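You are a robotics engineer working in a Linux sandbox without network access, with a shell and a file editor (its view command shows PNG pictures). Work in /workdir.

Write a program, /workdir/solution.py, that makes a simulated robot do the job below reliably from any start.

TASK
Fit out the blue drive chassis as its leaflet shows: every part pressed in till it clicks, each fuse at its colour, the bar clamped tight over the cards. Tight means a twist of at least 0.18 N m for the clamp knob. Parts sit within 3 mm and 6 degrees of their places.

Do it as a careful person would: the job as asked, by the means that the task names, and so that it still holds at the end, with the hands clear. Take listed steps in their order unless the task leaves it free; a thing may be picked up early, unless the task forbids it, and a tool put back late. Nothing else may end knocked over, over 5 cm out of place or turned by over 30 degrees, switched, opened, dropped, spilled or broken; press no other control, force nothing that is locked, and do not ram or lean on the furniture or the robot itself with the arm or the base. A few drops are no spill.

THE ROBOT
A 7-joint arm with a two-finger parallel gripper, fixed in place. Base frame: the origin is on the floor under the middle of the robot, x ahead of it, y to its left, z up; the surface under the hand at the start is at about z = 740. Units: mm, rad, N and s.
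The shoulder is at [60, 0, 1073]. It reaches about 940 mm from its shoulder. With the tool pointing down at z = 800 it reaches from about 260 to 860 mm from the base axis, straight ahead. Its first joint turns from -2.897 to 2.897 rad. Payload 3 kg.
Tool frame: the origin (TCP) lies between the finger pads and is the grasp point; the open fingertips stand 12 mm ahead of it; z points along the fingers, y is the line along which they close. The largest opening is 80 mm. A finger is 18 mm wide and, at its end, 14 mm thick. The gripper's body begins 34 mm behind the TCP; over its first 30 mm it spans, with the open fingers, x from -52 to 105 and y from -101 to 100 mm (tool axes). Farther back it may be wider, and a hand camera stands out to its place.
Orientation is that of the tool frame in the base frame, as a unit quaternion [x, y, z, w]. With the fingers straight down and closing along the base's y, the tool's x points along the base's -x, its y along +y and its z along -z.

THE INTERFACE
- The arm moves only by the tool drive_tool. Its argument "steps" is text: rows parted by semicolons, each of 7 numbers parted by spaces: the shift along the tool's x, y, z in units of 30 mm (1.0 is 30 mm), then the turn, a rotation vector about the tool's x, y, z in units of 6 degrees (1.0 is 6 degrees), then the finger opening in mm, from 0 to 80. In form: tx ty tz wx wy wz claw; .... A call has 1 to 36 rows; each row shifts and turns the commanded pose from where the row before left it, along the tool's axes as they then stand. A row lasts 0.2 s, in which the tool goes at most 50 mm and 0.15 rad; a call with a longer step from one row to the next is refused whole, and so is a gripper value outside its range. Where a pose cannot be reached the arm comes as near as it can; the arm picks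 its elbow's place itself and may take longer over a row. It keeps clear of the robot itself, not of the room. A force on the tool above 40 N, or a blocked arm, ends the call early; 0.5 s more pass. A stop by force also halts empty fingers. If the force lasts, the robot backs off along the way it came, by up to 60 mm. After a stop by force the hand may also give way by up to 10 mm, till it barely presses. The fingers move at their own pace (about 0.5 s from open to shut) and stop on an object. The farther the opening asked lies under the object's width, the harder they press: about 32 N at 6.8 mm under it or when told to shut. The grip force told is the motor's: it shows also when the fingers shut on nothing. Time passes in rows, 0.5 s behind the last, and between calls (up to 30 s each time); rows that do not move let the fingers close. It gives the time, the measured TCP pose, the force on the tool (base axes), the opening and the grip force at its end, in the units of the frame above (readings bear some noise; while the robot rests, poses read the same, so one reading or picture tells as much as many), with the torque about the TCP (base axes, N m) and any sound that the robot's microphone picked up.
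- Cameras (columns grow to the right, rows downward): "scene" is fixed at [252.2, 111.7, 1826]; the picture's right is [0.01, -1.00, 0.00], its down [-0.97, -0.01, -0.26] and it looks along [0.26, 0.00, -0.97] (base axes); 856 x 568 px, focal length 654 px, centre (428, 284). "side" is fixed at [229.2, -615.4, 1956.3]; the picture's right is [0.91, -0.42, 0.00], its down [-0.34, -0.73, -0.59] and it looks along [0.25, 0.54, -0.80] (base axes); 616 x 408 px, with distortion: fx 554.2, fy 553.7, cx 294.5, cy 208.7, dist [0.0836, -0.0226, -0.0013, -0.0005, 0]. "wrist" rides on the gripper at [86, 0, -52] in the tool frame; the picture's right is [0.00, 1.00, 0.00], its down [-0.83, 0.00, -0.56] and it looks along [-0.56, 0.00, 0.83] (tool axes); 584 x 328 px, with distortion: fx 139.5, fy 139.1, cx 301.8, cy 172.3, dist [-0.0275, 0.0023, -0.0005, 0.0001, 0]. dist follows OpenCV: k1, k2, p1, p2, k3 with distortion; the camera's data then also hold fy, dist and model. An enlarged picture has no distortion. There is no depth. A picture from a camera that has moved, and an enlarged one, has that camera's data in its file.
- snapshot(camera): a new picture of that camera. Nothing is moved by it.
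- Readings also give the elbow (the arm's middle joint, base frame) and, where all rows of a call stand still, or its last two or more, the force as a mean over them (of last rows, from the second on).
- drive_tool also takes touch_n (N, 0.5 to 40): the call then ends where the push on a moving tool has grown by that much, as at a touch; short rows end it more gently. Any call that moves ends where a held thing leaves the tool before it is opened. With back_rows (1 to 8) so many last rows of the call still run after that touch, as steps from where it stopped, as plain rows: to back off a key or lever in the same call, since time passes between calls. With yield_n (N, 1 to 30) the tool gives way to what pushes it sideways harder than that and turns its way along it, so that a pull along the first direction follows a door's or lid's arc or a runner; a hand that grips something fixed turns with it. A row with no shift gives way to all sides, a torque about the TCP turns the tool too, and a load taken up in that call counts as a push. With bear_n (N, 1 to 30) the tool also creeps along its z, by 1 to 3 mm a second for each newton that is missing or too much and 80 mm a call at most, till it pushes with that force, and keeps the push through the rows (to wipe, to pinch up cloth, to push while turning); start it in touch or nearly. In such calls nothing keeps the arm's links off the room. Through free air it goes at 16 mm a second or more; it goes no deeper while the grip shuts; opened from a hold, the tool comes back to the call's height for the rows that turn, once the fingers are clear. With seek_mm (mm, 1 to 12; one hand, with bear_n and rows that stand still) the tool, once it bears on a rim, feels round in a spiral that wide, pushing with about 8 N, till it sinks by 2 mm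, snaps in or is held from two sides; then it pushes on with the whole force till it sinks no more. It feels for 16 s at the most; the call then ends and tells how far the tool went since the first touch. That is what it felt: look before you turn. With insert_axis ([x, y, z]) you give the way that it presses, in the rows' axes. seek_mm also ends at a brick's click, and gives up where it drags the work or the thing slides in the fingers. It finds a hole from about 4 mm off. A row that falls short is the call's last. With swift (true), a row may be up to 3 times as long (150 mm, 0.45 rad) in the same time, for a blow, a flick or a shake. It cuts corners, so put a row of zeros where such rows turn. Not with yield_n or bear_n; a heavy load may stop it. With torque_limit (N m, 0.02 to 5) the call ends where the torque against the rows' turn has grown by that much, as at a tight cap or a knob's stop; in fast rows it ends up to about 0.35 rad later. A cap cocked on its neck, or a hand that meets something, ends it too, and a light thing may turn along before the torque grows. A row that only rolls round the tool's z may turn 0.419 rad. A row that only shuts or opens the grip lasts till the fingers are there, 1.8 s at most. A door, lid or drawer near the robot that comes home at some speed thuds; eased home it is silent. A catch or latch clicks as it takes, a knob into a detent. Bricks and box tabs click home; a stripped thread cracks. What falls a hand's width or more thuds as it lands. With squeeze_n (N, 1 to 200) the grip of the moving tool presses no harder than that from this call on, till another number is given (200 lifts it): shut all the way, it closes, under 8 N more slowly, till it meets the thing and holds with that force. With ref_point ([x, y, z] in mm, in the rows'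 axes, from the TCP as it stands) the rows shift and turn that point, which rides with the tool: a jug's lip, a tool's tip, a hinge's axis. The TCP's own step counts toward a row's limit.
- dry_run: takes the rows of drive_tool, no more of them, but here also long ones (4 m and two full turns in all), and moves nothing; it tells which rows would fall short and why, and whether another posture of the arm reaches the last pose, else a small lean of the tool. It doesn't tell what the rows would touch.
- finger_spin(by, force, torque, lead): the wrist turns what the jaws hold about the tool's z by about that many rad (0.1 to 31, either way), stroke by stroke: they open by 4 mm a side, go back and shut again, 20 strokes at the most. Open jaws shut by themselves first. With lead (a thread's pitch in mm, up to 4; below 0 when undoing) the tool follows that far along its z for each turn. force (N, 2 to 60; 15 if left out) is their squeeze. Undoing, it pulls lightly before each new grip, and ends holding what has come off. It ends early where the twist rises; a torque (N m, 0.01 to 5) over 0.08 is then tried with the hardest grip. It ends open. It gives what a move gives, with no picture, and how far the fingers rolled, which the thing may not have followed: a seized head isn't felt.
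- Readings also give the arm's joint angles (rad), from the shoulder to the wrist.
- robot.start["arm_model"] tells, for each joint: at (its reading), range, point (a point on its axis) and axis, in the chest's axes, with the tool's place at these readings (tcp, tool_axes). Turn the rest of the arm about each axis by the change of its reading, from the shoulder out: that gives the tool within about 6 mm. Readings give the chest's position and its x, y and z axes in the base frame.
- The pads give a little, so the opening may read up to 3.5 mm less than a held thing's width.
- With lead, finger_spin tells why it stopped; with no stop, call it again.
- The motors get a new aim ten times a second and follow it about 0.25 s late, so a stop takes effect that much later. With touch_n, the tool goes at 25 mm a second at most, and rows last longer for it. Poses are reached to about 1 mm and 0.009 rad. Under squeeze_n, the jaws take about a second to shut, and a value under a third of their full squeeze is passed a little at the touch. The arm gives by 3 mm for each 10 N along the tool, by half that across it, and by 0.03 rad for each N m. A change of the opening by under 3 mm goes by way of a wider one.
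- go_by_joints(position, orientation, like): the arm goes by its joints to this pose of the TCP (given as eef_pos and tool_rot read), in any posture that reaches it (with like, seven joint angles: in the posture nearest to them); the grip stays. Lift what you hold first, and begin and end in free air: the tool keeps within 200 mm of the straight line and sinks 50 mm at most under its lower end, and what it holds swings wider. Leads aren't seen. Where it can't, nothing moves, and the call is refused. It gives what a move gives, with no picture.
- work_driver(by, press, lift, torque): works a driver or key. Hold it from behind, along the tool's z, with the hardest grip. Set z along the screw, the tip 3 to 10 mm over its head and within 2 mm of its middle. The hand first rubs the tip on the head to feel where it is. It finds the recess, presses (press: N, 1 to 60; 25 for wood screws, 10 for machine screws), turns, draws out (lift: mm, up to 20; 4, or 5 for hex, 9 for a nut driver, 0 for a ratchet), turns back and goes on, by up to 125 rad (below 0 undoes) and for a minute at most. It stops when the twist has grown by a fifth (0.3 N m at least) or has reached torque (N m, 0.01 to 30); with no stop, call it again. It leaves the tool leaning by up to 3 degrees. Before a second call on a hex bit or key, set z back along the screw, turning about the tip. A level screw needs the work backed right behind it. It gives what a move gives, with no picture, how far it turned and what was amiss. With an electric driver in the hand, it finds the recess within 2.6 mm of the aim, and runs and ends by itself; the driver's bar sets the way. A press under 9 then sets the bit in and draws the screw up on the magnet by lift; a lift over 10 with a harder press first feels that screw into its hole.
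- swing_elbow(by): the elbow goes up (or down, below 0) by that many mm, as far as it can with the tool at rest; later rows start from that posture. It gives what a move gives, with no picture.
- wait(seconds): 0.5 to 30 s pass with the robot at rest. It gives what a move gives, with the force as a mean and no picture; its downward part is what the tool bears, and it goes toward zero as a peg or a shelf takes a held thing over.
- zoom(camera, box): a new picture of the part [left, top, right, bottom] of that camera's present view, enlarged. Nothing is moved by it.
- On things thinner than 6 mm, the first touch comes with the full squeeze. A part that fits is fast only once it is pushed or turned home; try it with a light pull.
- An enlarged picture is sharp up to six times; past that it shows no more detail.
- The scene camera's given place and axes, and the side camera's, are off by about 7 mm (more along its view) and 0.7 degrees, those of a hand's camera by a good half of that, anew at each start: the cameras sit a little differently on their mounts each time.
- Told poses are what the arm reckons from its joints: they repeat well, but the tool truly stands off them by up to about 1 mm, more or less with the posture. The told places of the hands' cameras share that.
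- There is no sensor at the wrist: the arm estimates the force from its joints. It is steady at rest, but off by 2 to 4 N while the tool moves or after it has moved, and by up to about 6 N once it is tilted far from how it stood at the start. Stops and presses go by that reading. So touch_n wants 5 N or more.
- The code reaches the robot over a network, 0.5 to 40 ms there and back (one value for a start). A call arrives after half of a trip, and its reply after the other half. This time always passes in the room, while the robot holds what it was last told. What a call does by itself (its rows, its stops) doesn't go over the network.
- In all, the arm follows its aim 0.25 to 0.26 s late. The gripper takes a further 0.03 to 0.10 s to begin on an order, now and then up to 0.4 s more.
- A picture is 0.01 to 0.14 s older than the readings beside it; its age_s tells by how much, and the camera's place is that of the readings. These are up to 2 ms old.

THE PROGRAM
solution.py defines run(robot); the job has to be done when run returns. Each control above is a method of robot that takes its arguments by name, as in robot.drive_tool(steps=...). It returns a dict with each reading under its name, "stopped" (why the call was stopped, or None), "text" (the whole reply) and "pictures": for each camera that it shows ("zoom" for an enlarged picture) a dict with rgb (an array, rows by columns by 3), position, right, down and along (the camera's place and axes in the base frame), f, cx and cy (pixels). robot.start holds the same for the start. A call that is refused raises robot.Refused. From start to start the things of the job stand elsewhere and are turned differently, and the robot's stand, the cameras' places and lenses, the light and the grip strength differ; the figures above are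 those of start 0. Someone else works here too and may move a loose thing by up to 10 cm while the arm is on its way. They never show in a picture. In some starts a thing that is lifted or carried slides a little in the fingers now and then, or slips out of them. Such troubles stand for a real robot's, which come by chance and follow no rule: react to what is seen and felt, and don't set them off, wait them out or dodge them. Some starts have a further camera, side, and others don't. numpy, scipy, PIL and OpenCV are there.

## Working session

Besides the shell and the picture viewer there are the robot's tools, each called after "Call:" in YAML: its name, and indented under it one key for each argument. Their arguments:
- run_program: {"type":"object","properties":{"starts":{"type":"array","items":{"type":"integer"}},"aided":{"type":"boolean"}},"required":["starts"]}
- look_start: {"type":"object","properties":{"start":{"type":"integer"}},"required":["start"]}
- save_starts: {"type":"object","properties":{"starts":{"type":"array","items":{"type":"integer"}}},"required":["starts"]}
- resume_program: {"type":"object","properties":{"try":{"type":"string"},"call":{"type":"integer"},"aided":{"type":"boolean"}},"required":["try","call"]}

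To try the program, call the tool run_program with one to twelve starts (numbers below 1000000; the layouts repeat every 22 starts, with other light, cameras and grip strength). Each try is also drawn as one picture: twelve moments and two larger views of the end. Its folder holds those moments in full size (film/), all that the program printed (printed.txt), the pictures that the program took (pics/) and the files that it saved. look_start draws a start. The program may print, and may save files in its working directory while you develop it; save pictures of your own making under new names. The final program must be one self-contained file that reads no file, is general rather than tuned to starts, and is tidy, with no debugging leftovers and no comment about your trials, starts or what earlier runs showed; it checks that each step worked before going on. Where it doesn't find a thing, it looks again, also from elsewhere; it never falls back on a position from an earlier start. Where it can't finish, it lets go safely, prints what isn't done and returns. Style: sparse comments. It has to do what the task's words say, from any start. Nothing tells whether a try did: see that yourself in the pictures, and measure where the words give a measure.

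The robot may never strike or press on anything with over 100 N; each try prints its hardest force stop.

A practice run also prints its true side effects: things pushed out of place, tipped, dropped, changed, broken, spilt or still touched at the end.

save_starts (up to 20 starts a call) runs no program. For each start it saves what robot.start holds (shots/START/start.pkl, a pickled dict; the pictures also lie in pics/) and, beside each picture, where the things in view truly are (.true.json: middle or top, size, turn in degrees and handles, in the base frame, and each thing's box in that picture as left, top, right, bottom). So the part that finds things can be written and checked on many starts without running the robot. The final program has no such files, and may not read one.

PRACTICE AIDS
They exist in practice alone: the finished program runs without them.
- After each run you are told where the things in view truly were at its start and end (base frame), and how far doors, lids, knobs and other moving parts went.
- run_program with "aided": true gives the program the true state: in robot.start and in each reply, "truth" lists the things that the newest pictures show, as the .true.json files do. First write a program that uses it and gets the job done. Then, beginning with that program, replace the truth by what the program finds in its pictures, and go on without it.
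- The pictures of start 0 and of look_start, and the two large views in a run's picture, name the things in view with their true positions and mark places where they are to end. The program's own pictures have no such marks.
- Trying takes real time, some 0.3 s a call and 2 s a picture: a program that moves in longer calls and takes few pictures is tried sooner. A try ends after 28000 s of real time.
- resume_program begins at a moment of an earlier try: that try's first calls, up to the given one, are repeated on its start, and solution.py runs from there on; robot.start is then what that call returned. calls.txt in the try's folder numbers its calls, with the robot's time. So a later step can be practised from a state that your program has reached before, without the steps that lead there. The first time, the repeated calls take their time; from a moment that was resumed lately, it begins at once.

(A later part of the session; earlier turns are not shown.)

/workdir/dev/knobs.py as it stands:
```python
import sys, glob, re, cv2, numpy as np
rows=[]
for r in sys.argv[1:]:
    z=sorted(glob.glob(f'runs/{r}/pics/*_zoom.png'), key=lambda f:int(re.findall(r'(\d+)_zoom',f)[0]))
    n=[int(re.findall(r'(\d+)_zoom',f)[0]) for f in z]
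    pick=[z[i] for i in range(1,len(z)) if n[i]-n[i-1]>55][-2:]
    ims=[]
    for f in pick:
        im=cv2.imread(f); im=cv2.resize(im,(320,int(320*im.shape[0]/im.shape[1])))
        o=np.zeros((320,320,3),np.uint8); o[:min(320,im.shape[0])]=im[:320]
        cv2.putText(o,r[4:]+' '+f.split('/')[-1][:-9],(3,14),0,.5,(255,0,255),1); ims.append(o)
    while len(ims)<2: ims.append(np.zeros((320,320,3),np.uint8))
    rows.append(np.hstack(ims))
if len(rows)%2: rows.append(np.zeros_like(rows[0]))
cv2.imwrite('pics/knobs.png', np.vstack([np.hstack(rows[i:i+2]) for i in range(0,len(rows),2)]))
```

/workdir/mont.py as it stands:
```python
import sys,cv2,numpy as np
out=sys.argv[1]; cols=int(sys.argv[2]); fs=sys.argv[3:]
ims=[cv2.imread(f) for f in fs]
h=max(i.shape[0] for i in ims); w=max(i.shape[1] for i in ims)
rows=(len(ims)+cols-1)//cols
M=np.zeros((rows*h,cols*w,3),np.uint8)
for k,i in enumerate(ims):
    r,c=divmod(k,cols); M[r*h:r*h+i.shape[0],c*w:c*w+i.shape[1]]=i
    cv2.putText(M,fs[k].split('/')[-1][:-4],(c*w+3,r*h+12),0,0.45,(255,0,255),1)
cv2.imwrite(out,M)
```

Call:
run_program:
  starts: [108,109,132,136]

```text
start 108: the program ran to its end; ended at 1337 s after 863 calls; force stops 0; side effects: none; picture: runs/064_start108/film.png
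truly, at the start (base frame, mm): retaining bar middle [561.0, 78.0, 756.0], turned -86.0 degrees; main card middle [618.0, 321.0, 788.0], turned -74.0 degrees; axis card middle [602.0, 376.0, 788.0], turned -74.0 degrees; axis card middle [636.0, 261.0, 788.0], turned -74.0 degrees; axis card middle [610.0, 347.0, 788.0], turned -74.0 degrees; axis card middle [627.0, 290.0, 788.0], turned -74.0 degrees; yellow fuse middle [540.0, -195.0, 744.0], turned 22.0 degrees; green fuse middle [610.0, -236.0, 763.0], turned -90.0 degrees; orange fuse middle [610.0, -93.0, 744.0], turned -170.0 degrees; relay middle [728.0, -97.0, 762.0], turned -49.0 degrees; relay middle [582.0, -296.0, 758.0], turned -151.0 degrees; terminal block middle [469.0, -194.0, 754.0], turned 88.0 degrees; terminal block middle [869.0, -198.0, 754.0], turned -50.0 degrees; terminal block middle [755.0, -298.0, 746.0], turned 116.0 degrees; terminal block middle [698.0, -297.0, 754.0], turned 174.0 degrees; clamp knob middle [755.0, 296.0, 748.0], turned 146.0 degrees
truly, at the end (base frame, mm): retaining bar middle [750.0, 76.0, 844.0], turned 90.0 degrees; main card middle [750.0, 139.0, 798.0], turned -90.0 degrees; axis card middle [751.0, 8.0, 797.0], turned -90.0 degrees; axis card middle [750.0, 105.0, 797.0], turned -90.0 degrees; axis card middle [751.0, 41.0, 797.0], turned -90.0 degrees; axis card middle [751.0, 73.0, 797.0], turned -90.0 degrees; yellow fuse middle [653.0, 200.0, 770.0], turned -90.0 degrees; green fuse middle [651.0, 173.0, 769.0], turned 90.0 degrees; orange fuse middle [653.0, 146.0, 770.0], turned 90.0 degrees; relay middle [653.0, 63.0, 772.0], turned -90.0 degrees; relay middle [653.0, 108.0, 772.0], turned -90.0 degrees; terminal block middle [652.0, 27.0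, 768.0], turned 90.0 degrees; terminal block middle [652.0, 0.0, 768.0], turned -90.0 degrees; terminal block middle [652.0, -54.0, 768.0], turned 91.0 degrees; terminal block middle [652.0, -27.0, 768.0], turned -91.0 degrees; clamp knob middle [750.0, 187.0, 856.0], turned 160.0 degrees
The chassis is fitted out.

start 109: the program ran to its end; ended at 1222 s after 797 calls; force stops 0; side effects: none; picture: runs/064_start109/film.png
truly, at the start (base frame, mm): retaining bar middle [568.0, 34.0, 756.0], turned -93.0 degrees; main card middle [704.0, 308.0, 788.0], turned -94.0 degrees; axis card middle [708.0, 365.0, 788.0], turned -94.0 degrees; axis card middle [699.0, 245.0, 788.0], turned -94.0 degrees; axis card middle [706.0, 335.0, 788.0], turned -94.0 degrees; axis card middle [701.0, 275.0, 788.0], turned -94.0 degrees; yellow fuse middle [610.0, -240.0, 763.0], turned -90.0 degrees; green fuse middle [597.0, -337.0, 744.0], turned 23.0 degrees; orange fuse middle [586.0, -137.0, 744.0], turned -114.0 degrees; relay middle [691.0, -363.0, 758.0], turned -61.0 degrees; relay middle [795.0, -150.0, 758.0], turned 32.0 degrees; terminal block middle [811.0, -369.0, 754.0], turned -126.0 degrees; terminal block middle [478.0, 19.0, 754.0], turned 60.0 degrees; terminal block middle [459.0, -244.0, 754.0], turned 159.0 degrees; terminal block middle [838.0, -240.0, 754.0], turned 20.0 degrees; clamp knob middle [485.0, 186.0, 748.0], turned -118.0 degrees
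truly, at the end (base frame, mm): retaining bar middle [749.0, 26.0, 844.0], turned 90.0 degrees; main card middle [750.0, 90.0, 797.0], turned -90.0 degrees; axis card middle [750.0, 55.0, 797.0], turned -90.0 degrees; axis card middle [751.0, -42.0, 797.0], turned -90.0 degrees; axis card middle [750.0, 22.0, 797.0], turned -89.0 degrees; axis card middle [750.0, -9.0, 797.0], turned -90.0 degrees; yellow fuse middle [651.0, 150.0, 769.0], turned 90.0 degrees; green fuse middle [653.0, 123.0, 770.0], turned 90.0 degrees; orange fuse middle [653.0, 96.0, 769.0], turned -90.0 degrees; relay middle [652.0, 58.0, 772.0], turned -90.0 degrees; relay middle [653.0, 13.0, 772.0], turned 90.0 degrees; terminal block middle [652.0, -50.0, 768.0], turned -90.0 degrees; terminal block middle [652.0, -23.0, 768.0], turned 90.0 degrees; terminal block middle [652.0, -77.0, 768.0], turned 90.0 degrees; terminal block middle [652.0, -104.0, 768.0], turned 90.0 degrees; clamp knob middle [750.0, 137.0, 856.0], turned -25.0 degrees
The chassis is fitted out.

start 132: the program ran to its end; ended at 1532 s after 1014 calls; force stops 0; side effects: none; picture: runs/064_start132/film.png
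truly, at the start (base frame, mm): retaining bar middle [558.0, 133.0, 756.0], turned -96.0 degrees; main card middle [719.0, 391.0, 788.0], turned -114.0 degrees; axis card middle [743.0, 443.0, 788.0], turned -114.0 degrees; axis card middle [694.0, 333.0, 788.0], turned -114.0 degrees; axis card middle [730.0, 416.0, 788.0], turned -114.0 degrees; axis card middle [706.0, 361.0, 788.0], turned -114.0 degrees; yellow fuse middle [610.0, -140.0, 763.0], turned -90.0 degrees; green fuse middle [674.0, -254.0, 744.0], turned 109.0 degrees; orange fuse middle [610.0, -94.0, 763.0], turned -90.0 degrees; relay middle [439.0, 80.0, 758.0], turned 102.0 degrees; relay middle [826.0, -104.0, 754.0], turned 121.0 degrees; terminal block middle [845.0, -181.0, 754.0], turned 106.0 degrees; terminal block middle [502.0, 16.0, 754.0], turned 109.0 degrees; terminal block middle [485.0, -82.0, 754.0], turned 175.0 degrees; terminal block middle [527.0, -48.0, 754.0], turned 180.0 degrees; clamp knob middle [533.0, 450.0, 748.0], turned -83.0 degrees
truly, at the end (base frame, mm): retaining bar middle [750.0, 125.0, 844.0], turned -90.0 degrees; main card middle [749.0, 190.0, 797.0], turned -90.0 degrees; axis card middle [750.0, 59.0, 797.0], turned -90.0 degrees; axis card middle [750.0, 123.0, 797.0], turned -90.0 degrees; axis card middle [751.0, 91.0, 797.0], turned -90.0 degrees; axis card middle [750.0, 155.0, 797.0], turned -90.0 degrees; yellow fuse middle [653.0, 250.0, 770.0], turned 90.0 degrees; green fuse middle [652.0, 223.0, 770.0], turned 90.0 degrees; orange fuse middle [652.0, 196.0, 769.0], turned 90.0 degrees; relay middle [652.0, 159.0, 772.0], turned -90.0 degrees; relay middle [653.0, 114.0, 772.0], turned 90.0 degrees; terminal block middle [652.0,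 50.0, 768.0], turned 90.0 degrees; terminal block middle [652.0, -4.0, 768.0], turned 90.0 degrees; terminal block middle [652.0, 77.0, 768.0], turned 90.0 degrees; terminal block middle [652.0, 23.0, 768.0], turned 90.0 degrees; clamp knob middle [750.0, 237.0, 856.0], turned 78.0 degrees
At 359 s the yellow fuse slipped out of the fingers.
At 792 s the terminal block slipped out of the fingers.
The chassis is fitted out.

start 136: the program ran to its end; ended at 976 s after 733 calls; force stops 0; side effects: none; picture: runs/064_start136/film.png
truly, at the start (base frame, mm): retaining bar middle [537.0, 170.0, 756.0], turned -94.0 degrees; main card middle [732.0, 389.0, 788.0], turned -119.0 degrees; axis card middle [760.0, 439.0, 788.0], turned -119.0 degrees; axis card middle [702.0, 334.0, 788.0], turned -119.0 degrees; axis card middle [745.0, 413.0, 788.0], turned -119.0 degrees; axis card middle [716.0, 360.0, 788.0], turned -119.0 degrees; yellow fuse middle [610.0, -140.0, 763.0], turned -90.0 degrees; green fuse middle [610.0, -186.0, 763.0], turned -90.0 degrees; orange fuse middle [550.0, -35.0, 744.0], turned 151.0 degrees; relay middle [586.0, -265.0, 758.0], turned 16.0 degrees; relay middle [486.0, -191.0, 758.0], turned -116.0 degrees; terminal block middle [768.0, -250.0, 754.0], turned 137.0 degrees; terminal block middle [742.0, -45.0, 755.0], turned 108.0 degrees; terminal block middle [646.0, -44.0, 754.0], turned -1.0 degrees; terminal block middle [449.0, 66.0, 754.0], turned -54.0 degrees; clamp knob middle [604.0, 441.0, 748.0], turned 80.0 degrees
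truly, at the end (base frame, mm): retaining bar middle [537.0, 170.0, 756.0], turned -94.0 degrees; main card middle [750.0, 190.0, 797.0], turned -90.0 degrees; axis card middle [751.0, 90.0, 797.0], turned -90.0 degrees; axis card middle [750.0, 123.0, 798.0], turned -90.0 degrees; axis card middle [955.0, 292.0, 751.0], turned -76.0 degrees; axis card middle [750.0, 155.0, 797.0], turned -90.0 degrees; yellow fuse middle [652.0, 250.0, 770.0], turned -90.0 degrees; green fuse middle [651.0, 223.0, 769.0], turned 90.0 degrees; orange fuse middle [653.0, 196.0, 769.0], turned 90.0 degrees; relay middle [653.0, 113.0, 772.0], turned -90.0 degrees; relay middle [652.0, 158.0, 771.0], turned 90.0 degrees; terminal block middle [652.0, 50.0, 768.0], turned -90.0 degrees; terminal block middle [652.0, -4.0, 768.0], turned -90.0 degrees; terminal block middle [652.0, 77.0, 768.0], turned 90.0 degrees; terminal block middle [652.0, 23.0, 768.0], turned -90.0 degrees; clamp knob middle [604.0, 441.0, 748.0], turned 80.0 degrees
At 275 s the axis card slipped out of the fingers.
At 688 s the relay slipped out of the fingers.
Not fitted: axis card, bar, knob, knob.
```

View /workdir/runs/060_start104/film.png

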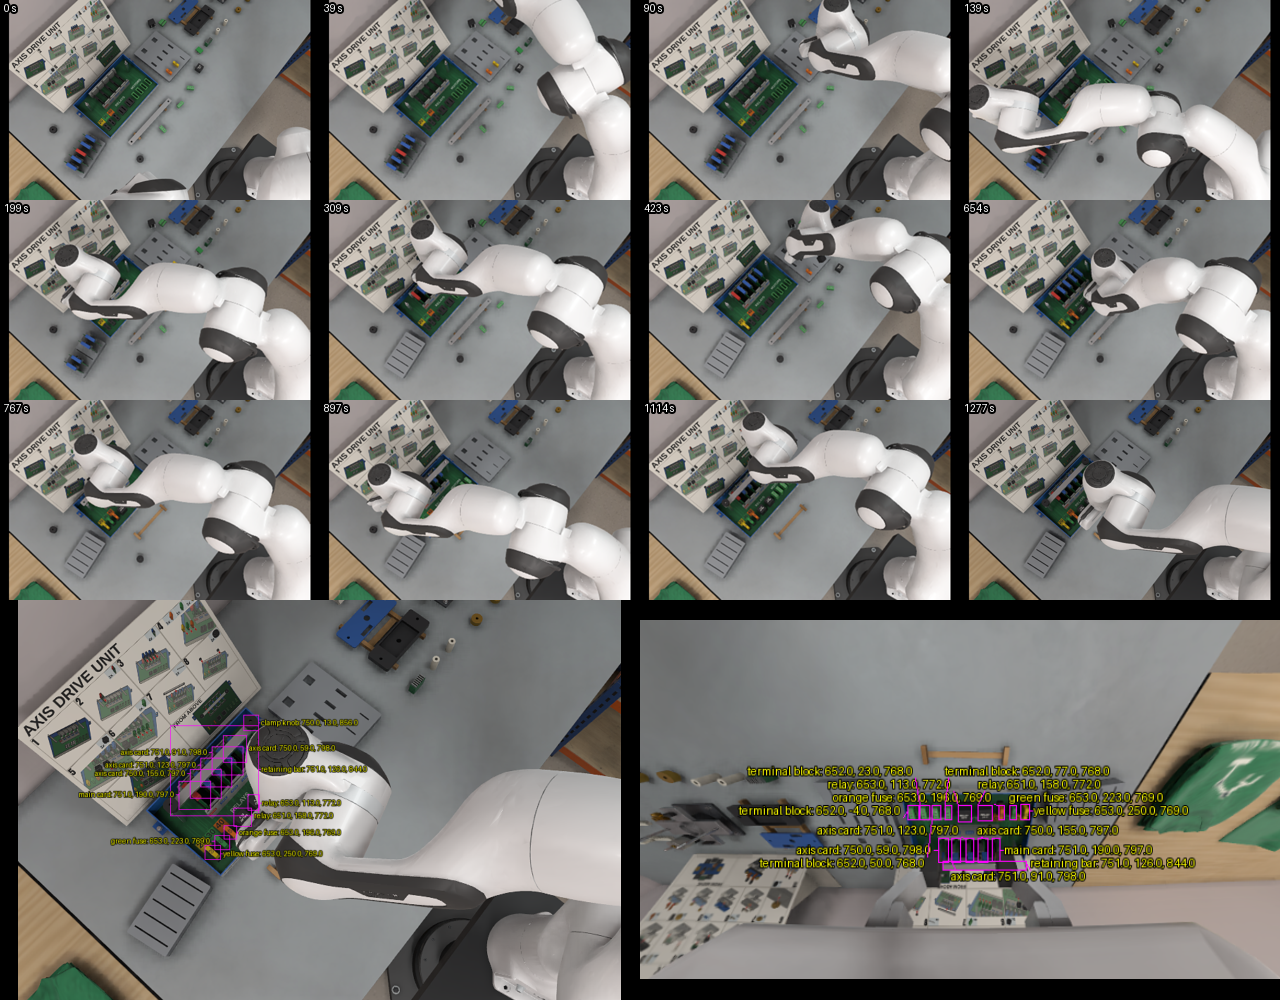

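View /workdir/runs/060_start106/film.png

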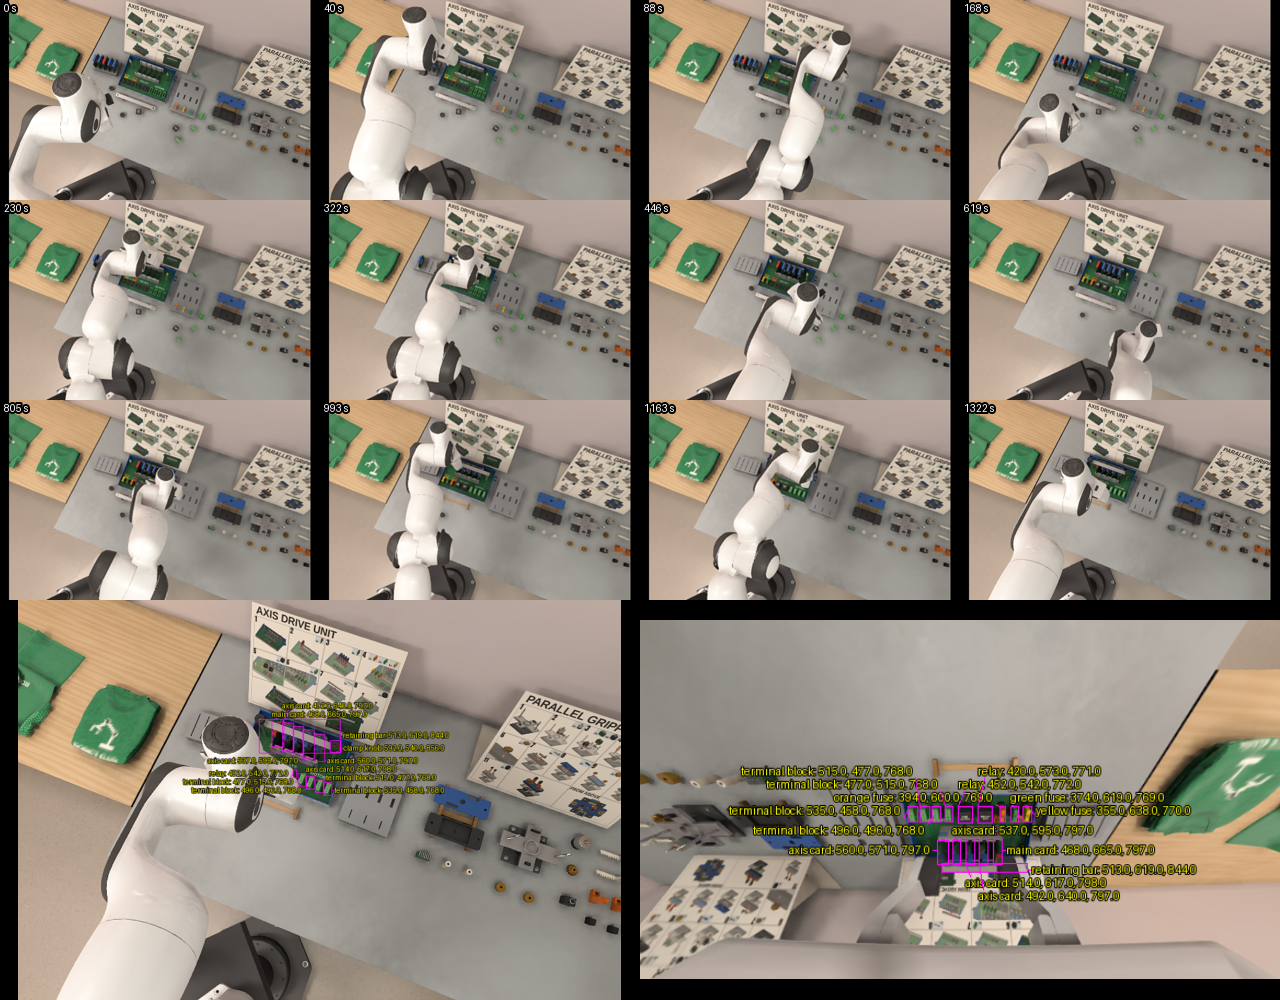

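View /workdir/runs/060_start107/film.png

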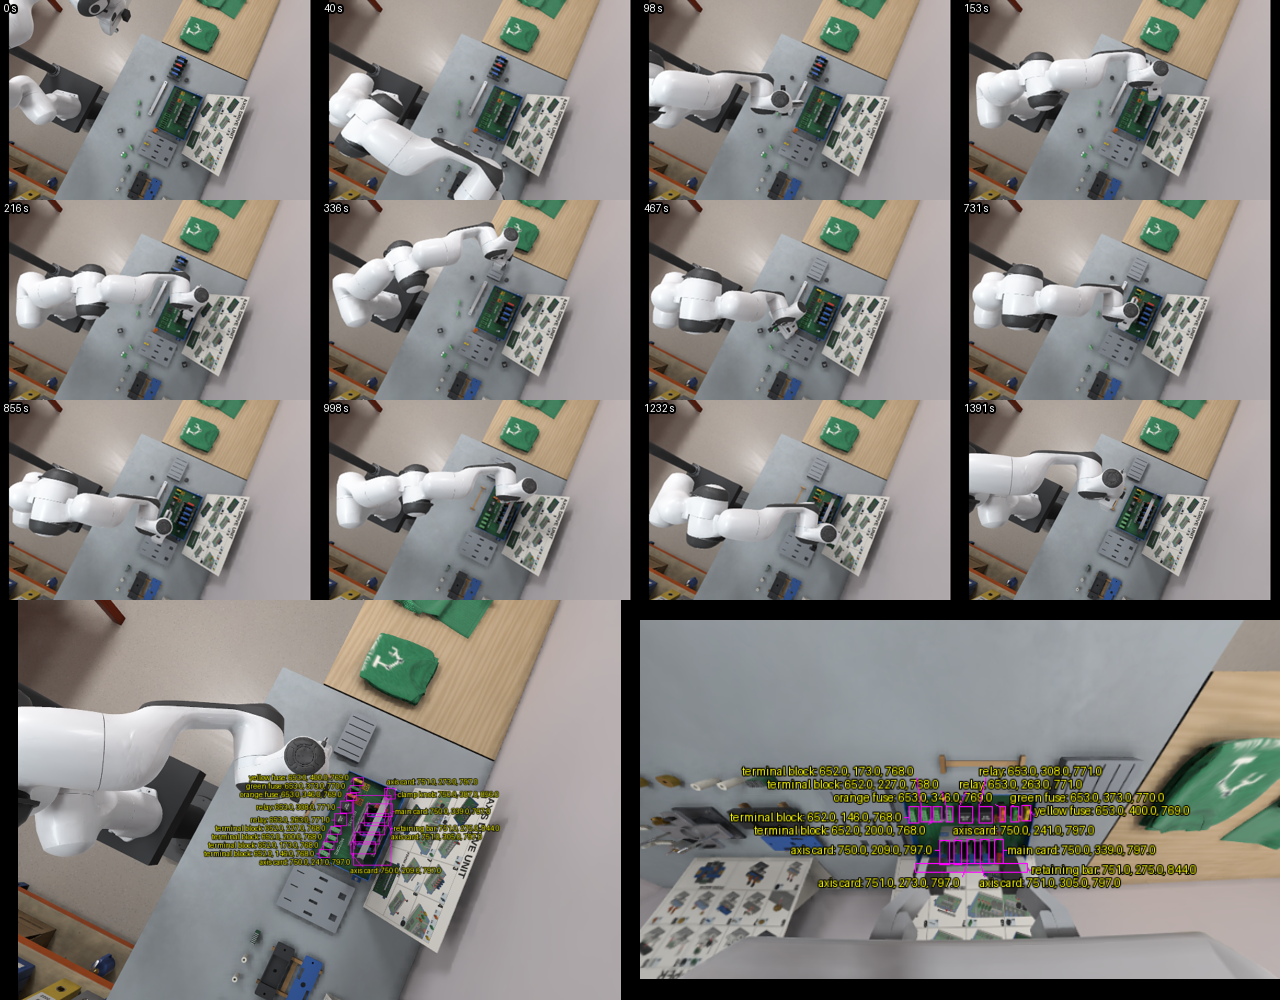

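View /workdir/runs/064_start136/film.png

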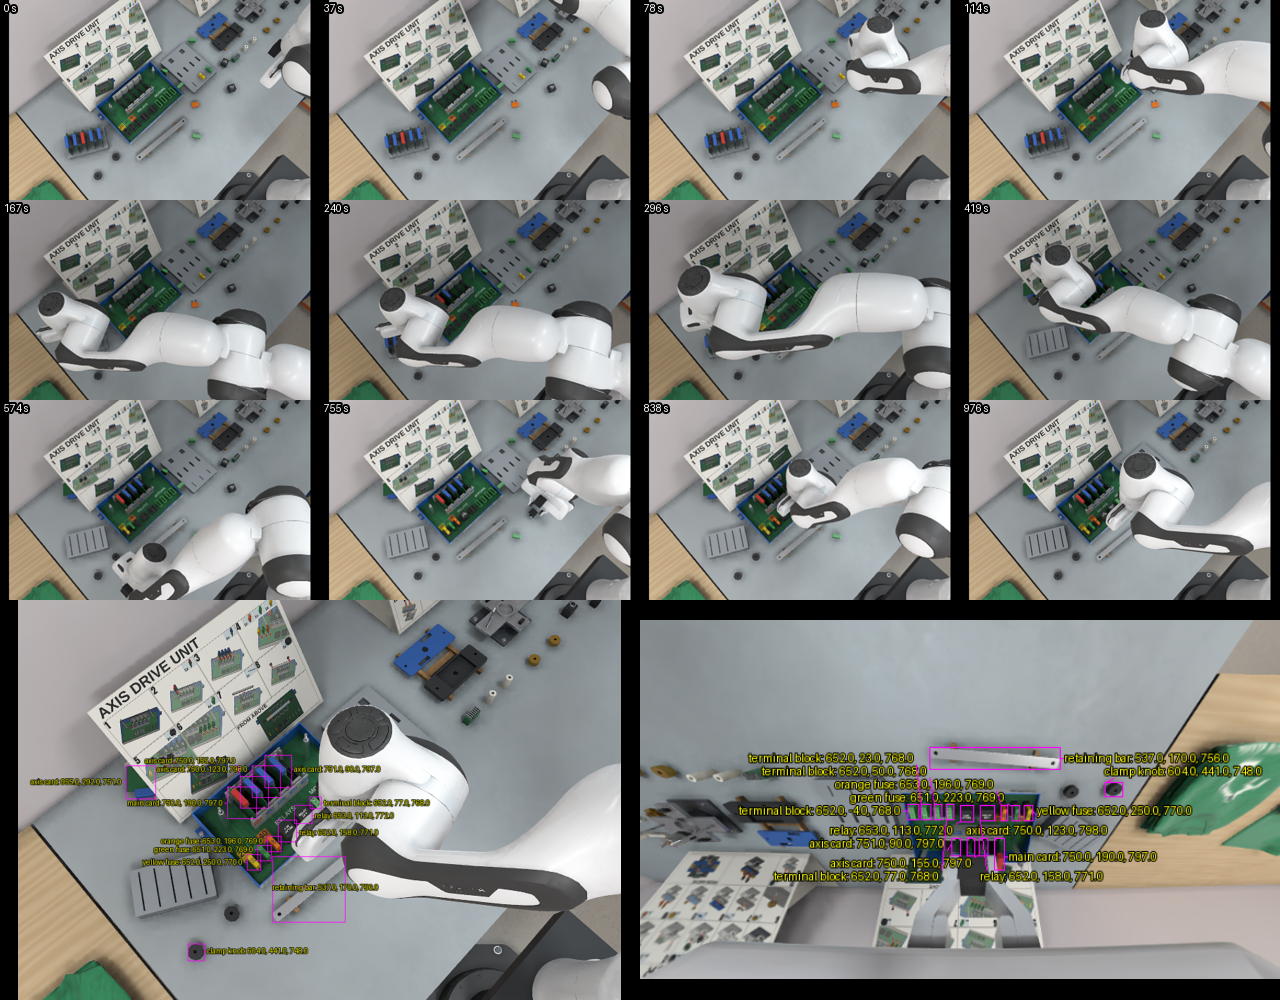

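```bash
cd /workdir; awk '$2>250 && $2<300' runs/064_start136/calls.txt | tr '\n' ';'; echo; ls runs/064_start136/pics | grep png | sort -n | awk -F_ '$1>195 && $1<330' | tr '\n' ' '; sed -n '/    def lift(/,/    def drag(/p' solution.py | head -18; sed -n '/    def take(self, part/,/    def lift(/p' solution.py
```

```text
178 250.1 s drive_tool;179 250.8 s drive_tool;180 251.5 s drive_tool;181 252.2 s drive_tool;182 252.9 s drive_tool;183 253.6 s drive_tool;184 254.3 s drive_tool;185 256.8 s drive_tool;186 258.2 s drive_tool;187 259.5 s drive_tool;188 262.1 s drive_tool;189 265.6 s drive_tool;190 265.6 s zoom;191 266.4 s drive_tool;192 267.1 s drive_tool;193 268.4 s drive_tool;194 269.7 s drive_tool;195 272.4 s drive_tool;196 273.3 s drive_tool;197 273.3 s zoom;198 275.3 s drive_tool;199 277.3 s drive_tool;200 278.8 s drive_tool;201 278.8 s zoom;202 280.9 s drive_tool;203 280.9 s zoom;204 283.4 s drive_tool;205 283.4 s zoom;206 286.7 s drive_tool;207 286.7 s zoom;208 290.3 s drive_tool;209 291.1 s swing_elbow;210 291.1 s zoom;211 293.3 s drive_tool;212 294.1 s swing_elbow;213 294.1 s zoom;214 295.7 s drive_tool;215 296.5 s swing_elbow;216 296.5 s zoom;
196_zoom.png 198_zoom.png 220_zoom.png 227_zoom.png 231_zoom.png 234_zoom.png 236_zoom.png 238_zoom.png 241_zoom.png 244_zoom.png 248_zoom.png 250_zoom.png 252_zoom.png 254_zoom.png 257_zoom.png 259_zoom.png 261_zoom.png 263_zoom.png 265_zoom.png 268_zoom.png 274_zoom.png 276_zoom.png 291_zoom.png 293_zoom.png 297_zoom.png 300_zoom.png 303_zoom.png 305_zoom.png 307_zoom.png 309_zoom.png 311_zoom.png 313_zoom.png 315_zoom.png 318_zoom.png 320_zoom.png 322_zoom.png 324_zoom.png 326_zoom.png         def lift(flat, level):
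            return np.column_stack([flat, np.full(len(flat), level)])[:, order]

        out = unit((np.roll(outline, -1, 0) - outline)[:, ::-1] * (1, -1))
        out *= np.sign(((outline - outline.mean(0)) * out).sum(1))[:, None]
        sides, up = lift(out, 0), np.eye(3)[axis]
        lower, upper = lift(outline, low), lift(outline, high)
        if solid:
            offsets = np.r_[(sides * lower).sum(1), high, -low]
            self.solids.append(Solid(np.vstack([sides, up, -up]), offsets, np.vstack([lower, upper])))
        for i, side in enumerate(sides):
            j = (i + 1) % len(sides)
            choice = {"top": (upper[i], upper[j], side, up, bevel),
                      "bottom": (lower[i], lower[j], side, -up, bevel),
                      "side": (lower[i], upper[i], sides[i - 1], side, bevel),
                      "foot": (lower[i], lower[j], side, side, 0)}
            self.lines += [choice[name] for name in edges.split()]

    def take(self, part, plan):
        arm, up = self.arm, approach(plan.pick)
        tips = apply(plan.pick, finger_skin(round(plan.opening)))[:, 2].min()
        rise = up * max(4, (part.levels.max() + 3 - tips) / up[2])
        self.cell.travel(shift(*rise + 14 * Z) @ plan.pick, plan.opening)
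        lying = inv(part.T) @ plan.pick
        pick = self.sight(part) @ lying
        self.scene.doubt(part)
        arm.move(shift(*rise) @ pick)
        arm.settle(shift(*rise) @ pick, within=.4 if plan.opening < plan.span + 8 else .8)
        arrived = self.feel_down(-rise) < 3
        if arrived:
            arm.grip(0)
        askew = spans(part, plan.pick[None])[0]
        jammed = askew > plan.span + 2 and plan.span + 1 <= arm.width < askew + 3
        if not (arrived and (jammed or -2.4 < arm.width - plan.span < 1)):
            arm.grip(max(plan.opening, arm.width + 3.3 * arrived))
            arm.nudge(rise + 10 * Z, 8)
            part.merit = 0
            raise Trouble(f"the fingers did not get hold of the {part.kind.name}")
        part.grasp = (lying if jammed else plan.grasp) @ twist(untwist(inv(pick) @ arm.tool) * (1, 0, 1, 0, 1, 0))
        self.cell.load, self.cell.least_width = part, min(min(part.kind.size) - 4, plan.span - 2.4)
        self.origin = arm.tool

    def lift(self, part):
```

```bash
cd /workdir && P=runs/064_start136/pics; python3 mont.py pics/b.png 3 $P/227_zoom.png $P/231_zoom.png $P/234_zoom.png $P/236_zoom.png $P/238_zoom.png $P/241_zoom.png $P/244_zoom.png $P/248_zoom.png $P/250_zoom.png && python3 -c "
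import cv2; i=cv2.imread('pics/b.png'); cv2.imwrite('pics/b.png',cv2.resize(i,None,fx=.72,fy=.72,interpolation=cv2.INTER_AREA))"; python3 dev/knobs.py 064_start108 064_start109 064_start132 060_start104 060_start106 060_start107
```

```text
(no output)
```

View /workdir/pics/b.png

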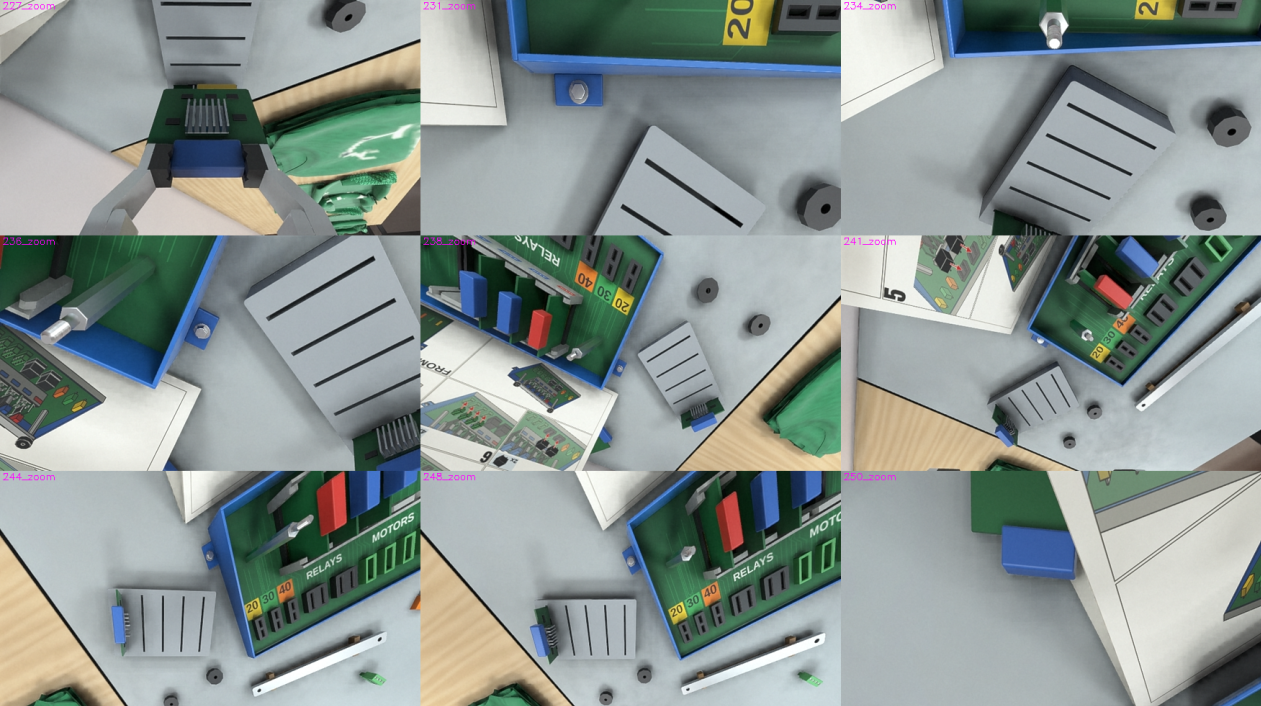

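View /workdir/runs/064_start108/film.png

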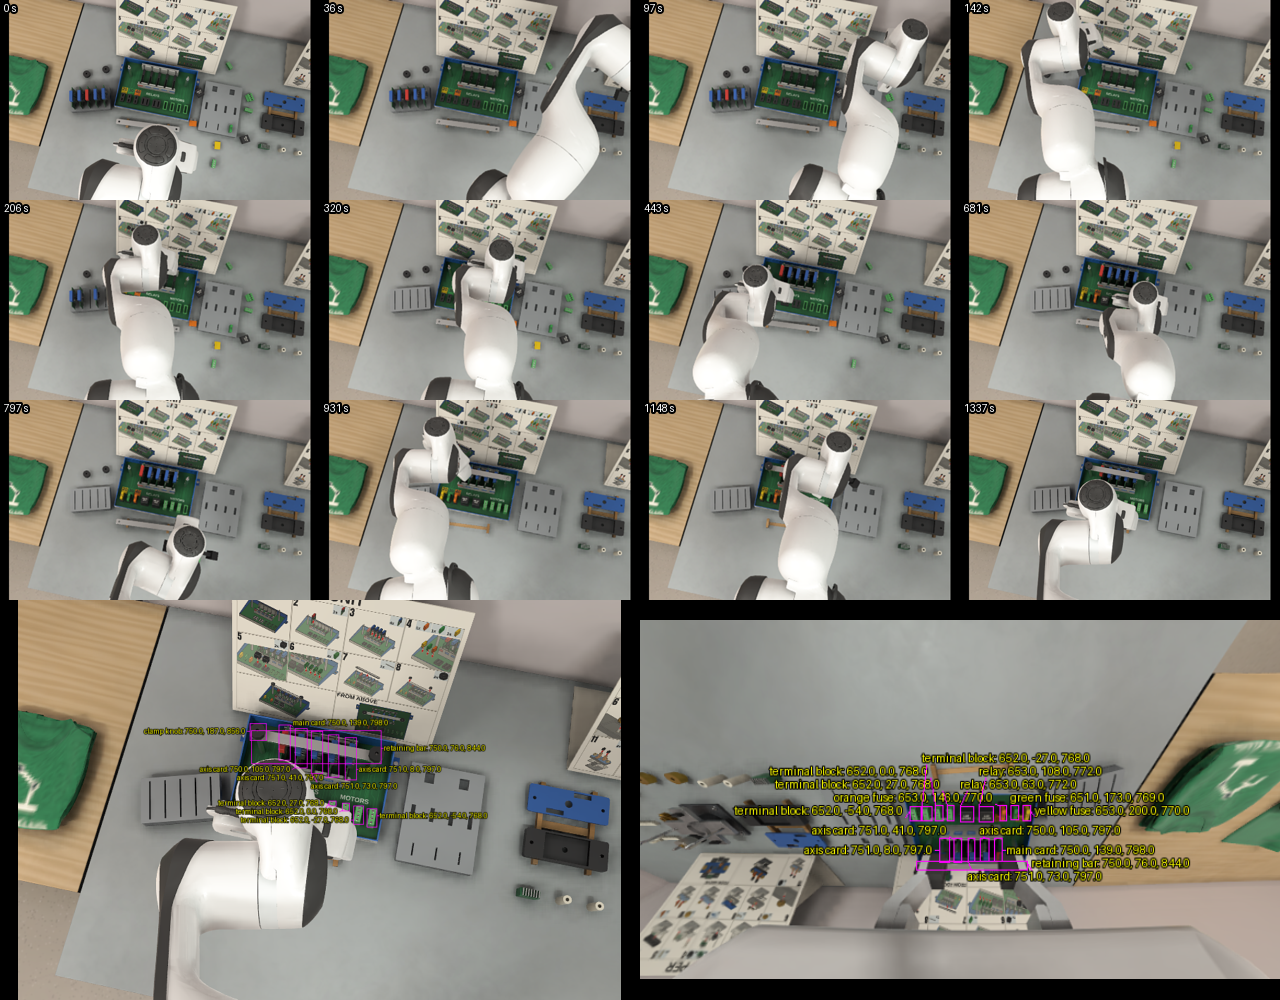

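View /workdir/runs/064_start109/film.png

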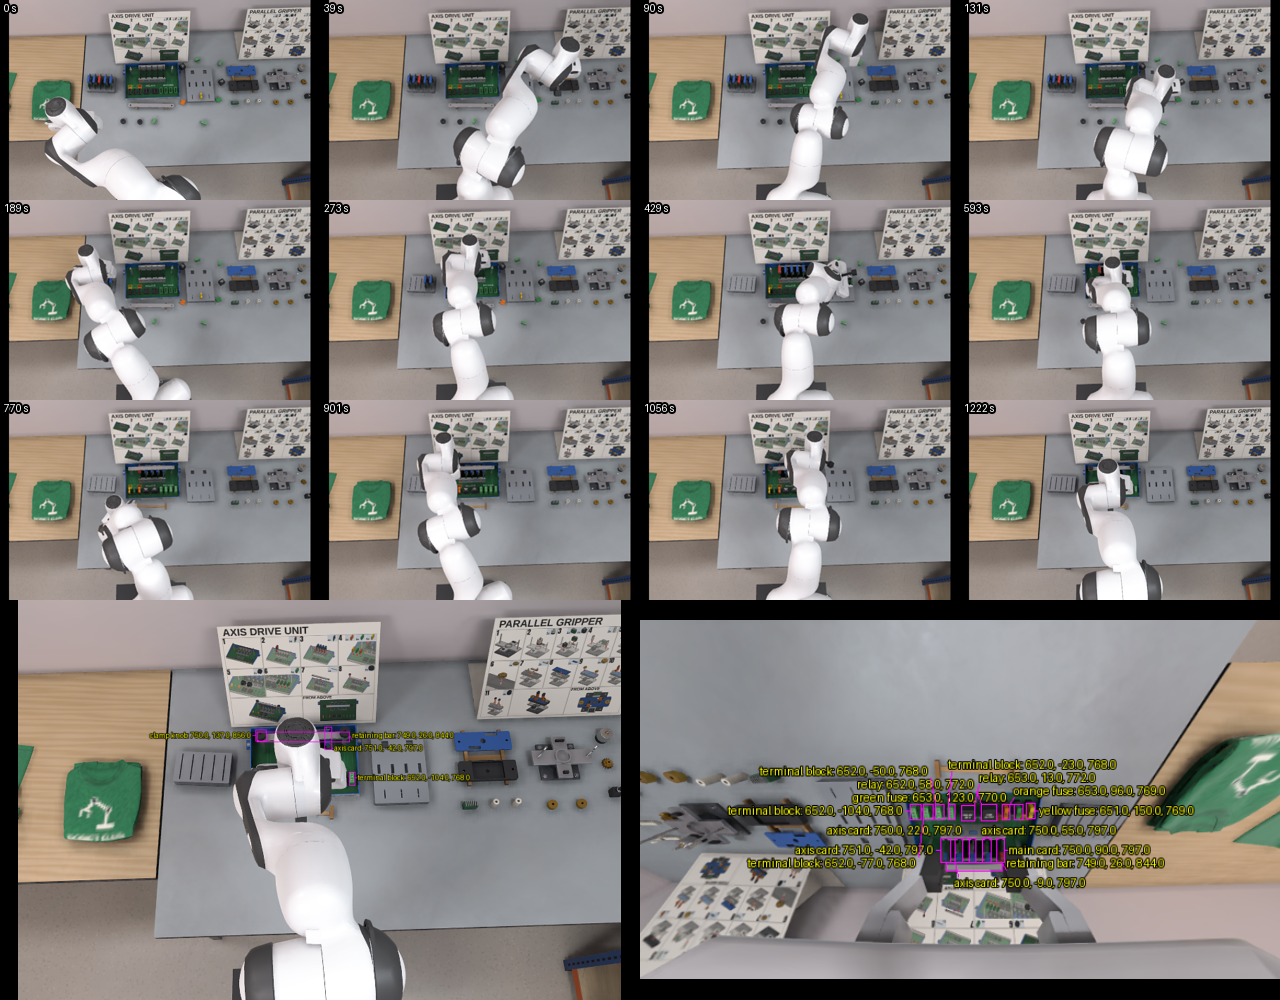

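View /workdir/runs/064_start132/film.png

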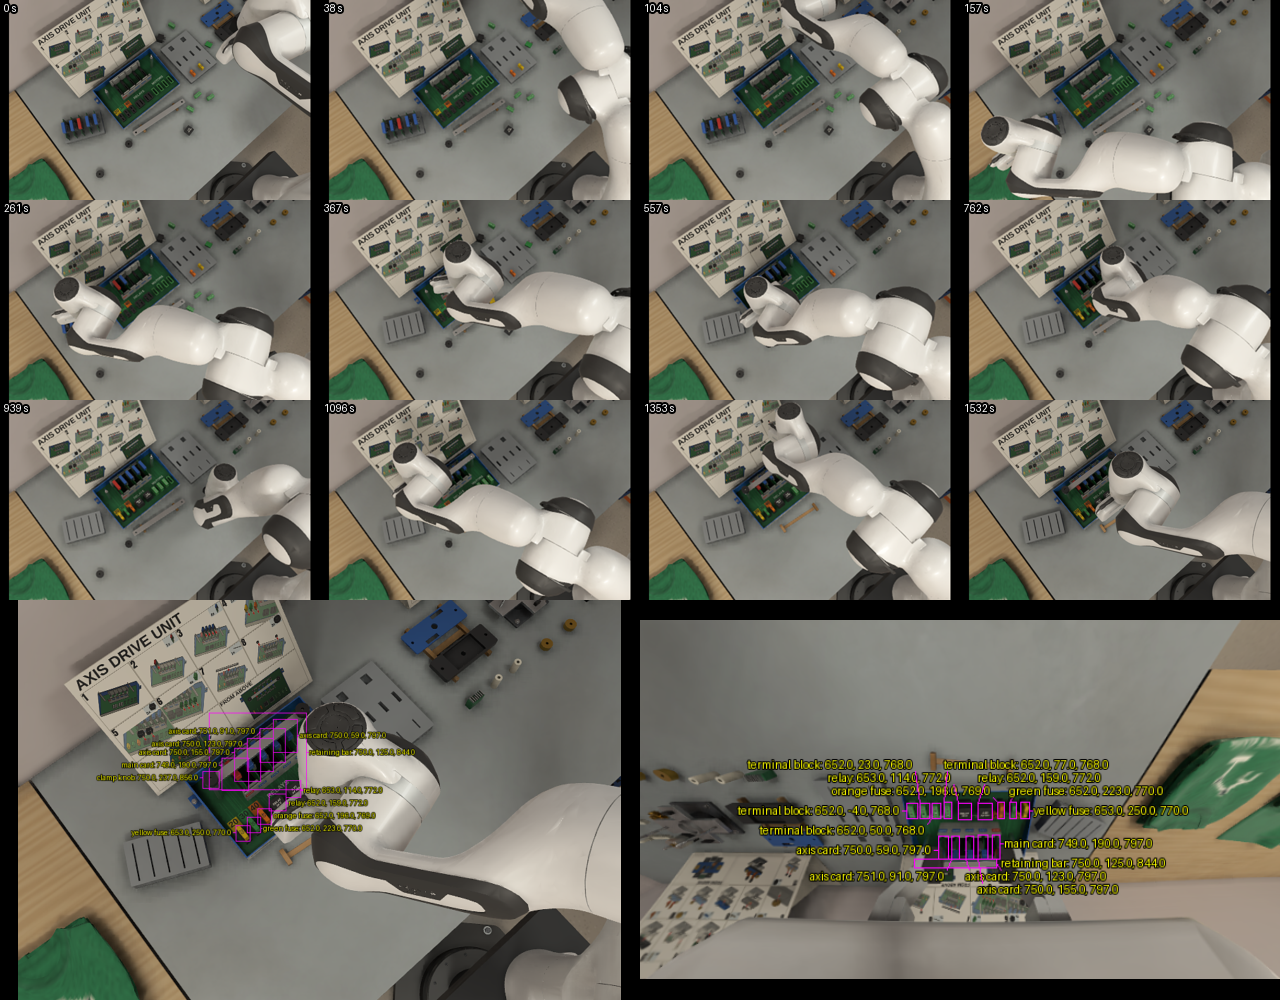

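View /workdir/pics/knobs.png

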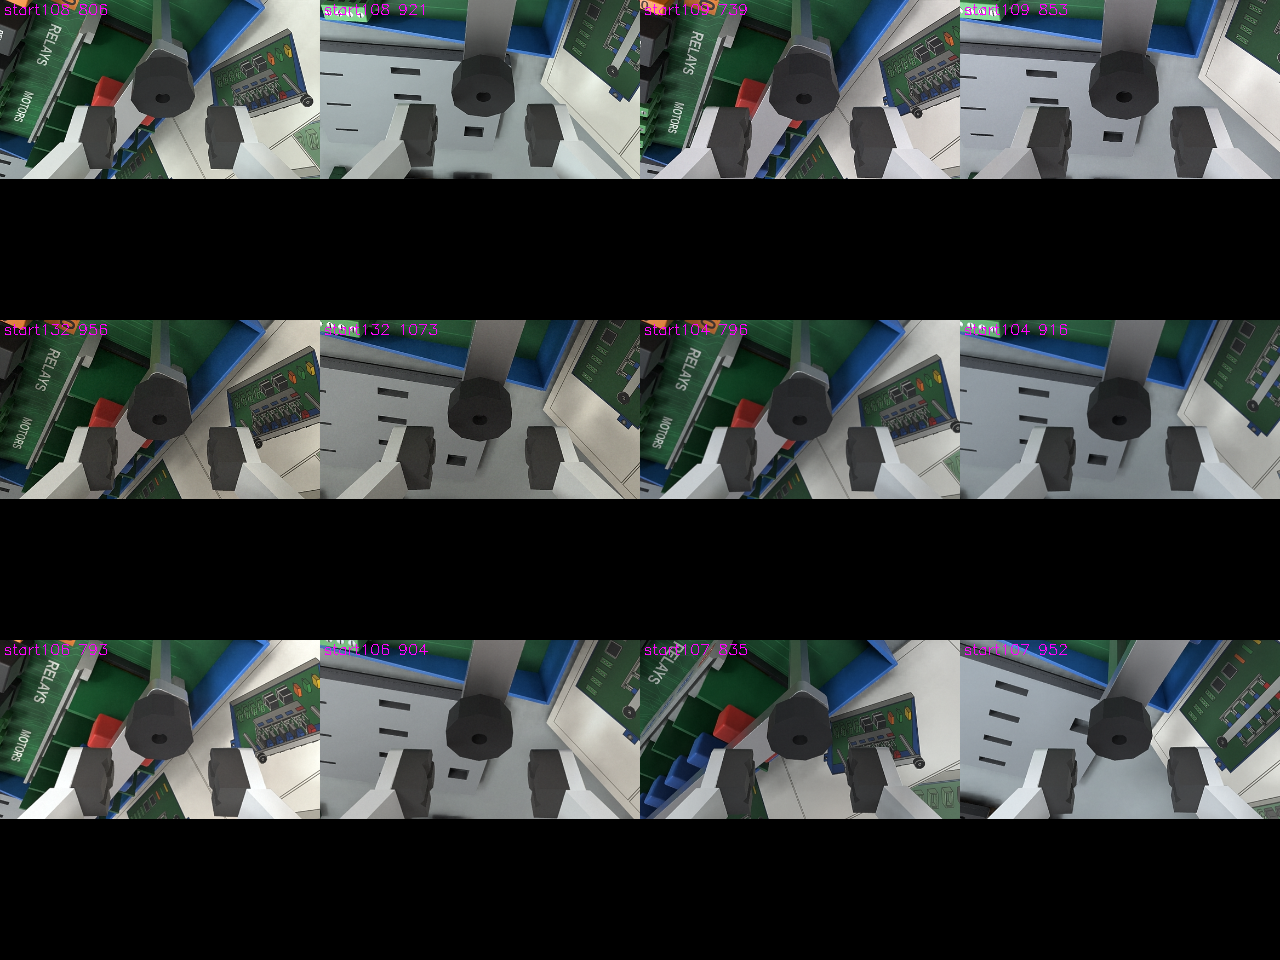

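```bash
cd /workdir && cmp solution.py runs/064_start108/solution.py && echo "same as last run"; grep -c "#dbg\|pickle\|open(\|truth" solution.py
```

```text
same as last run
0
```

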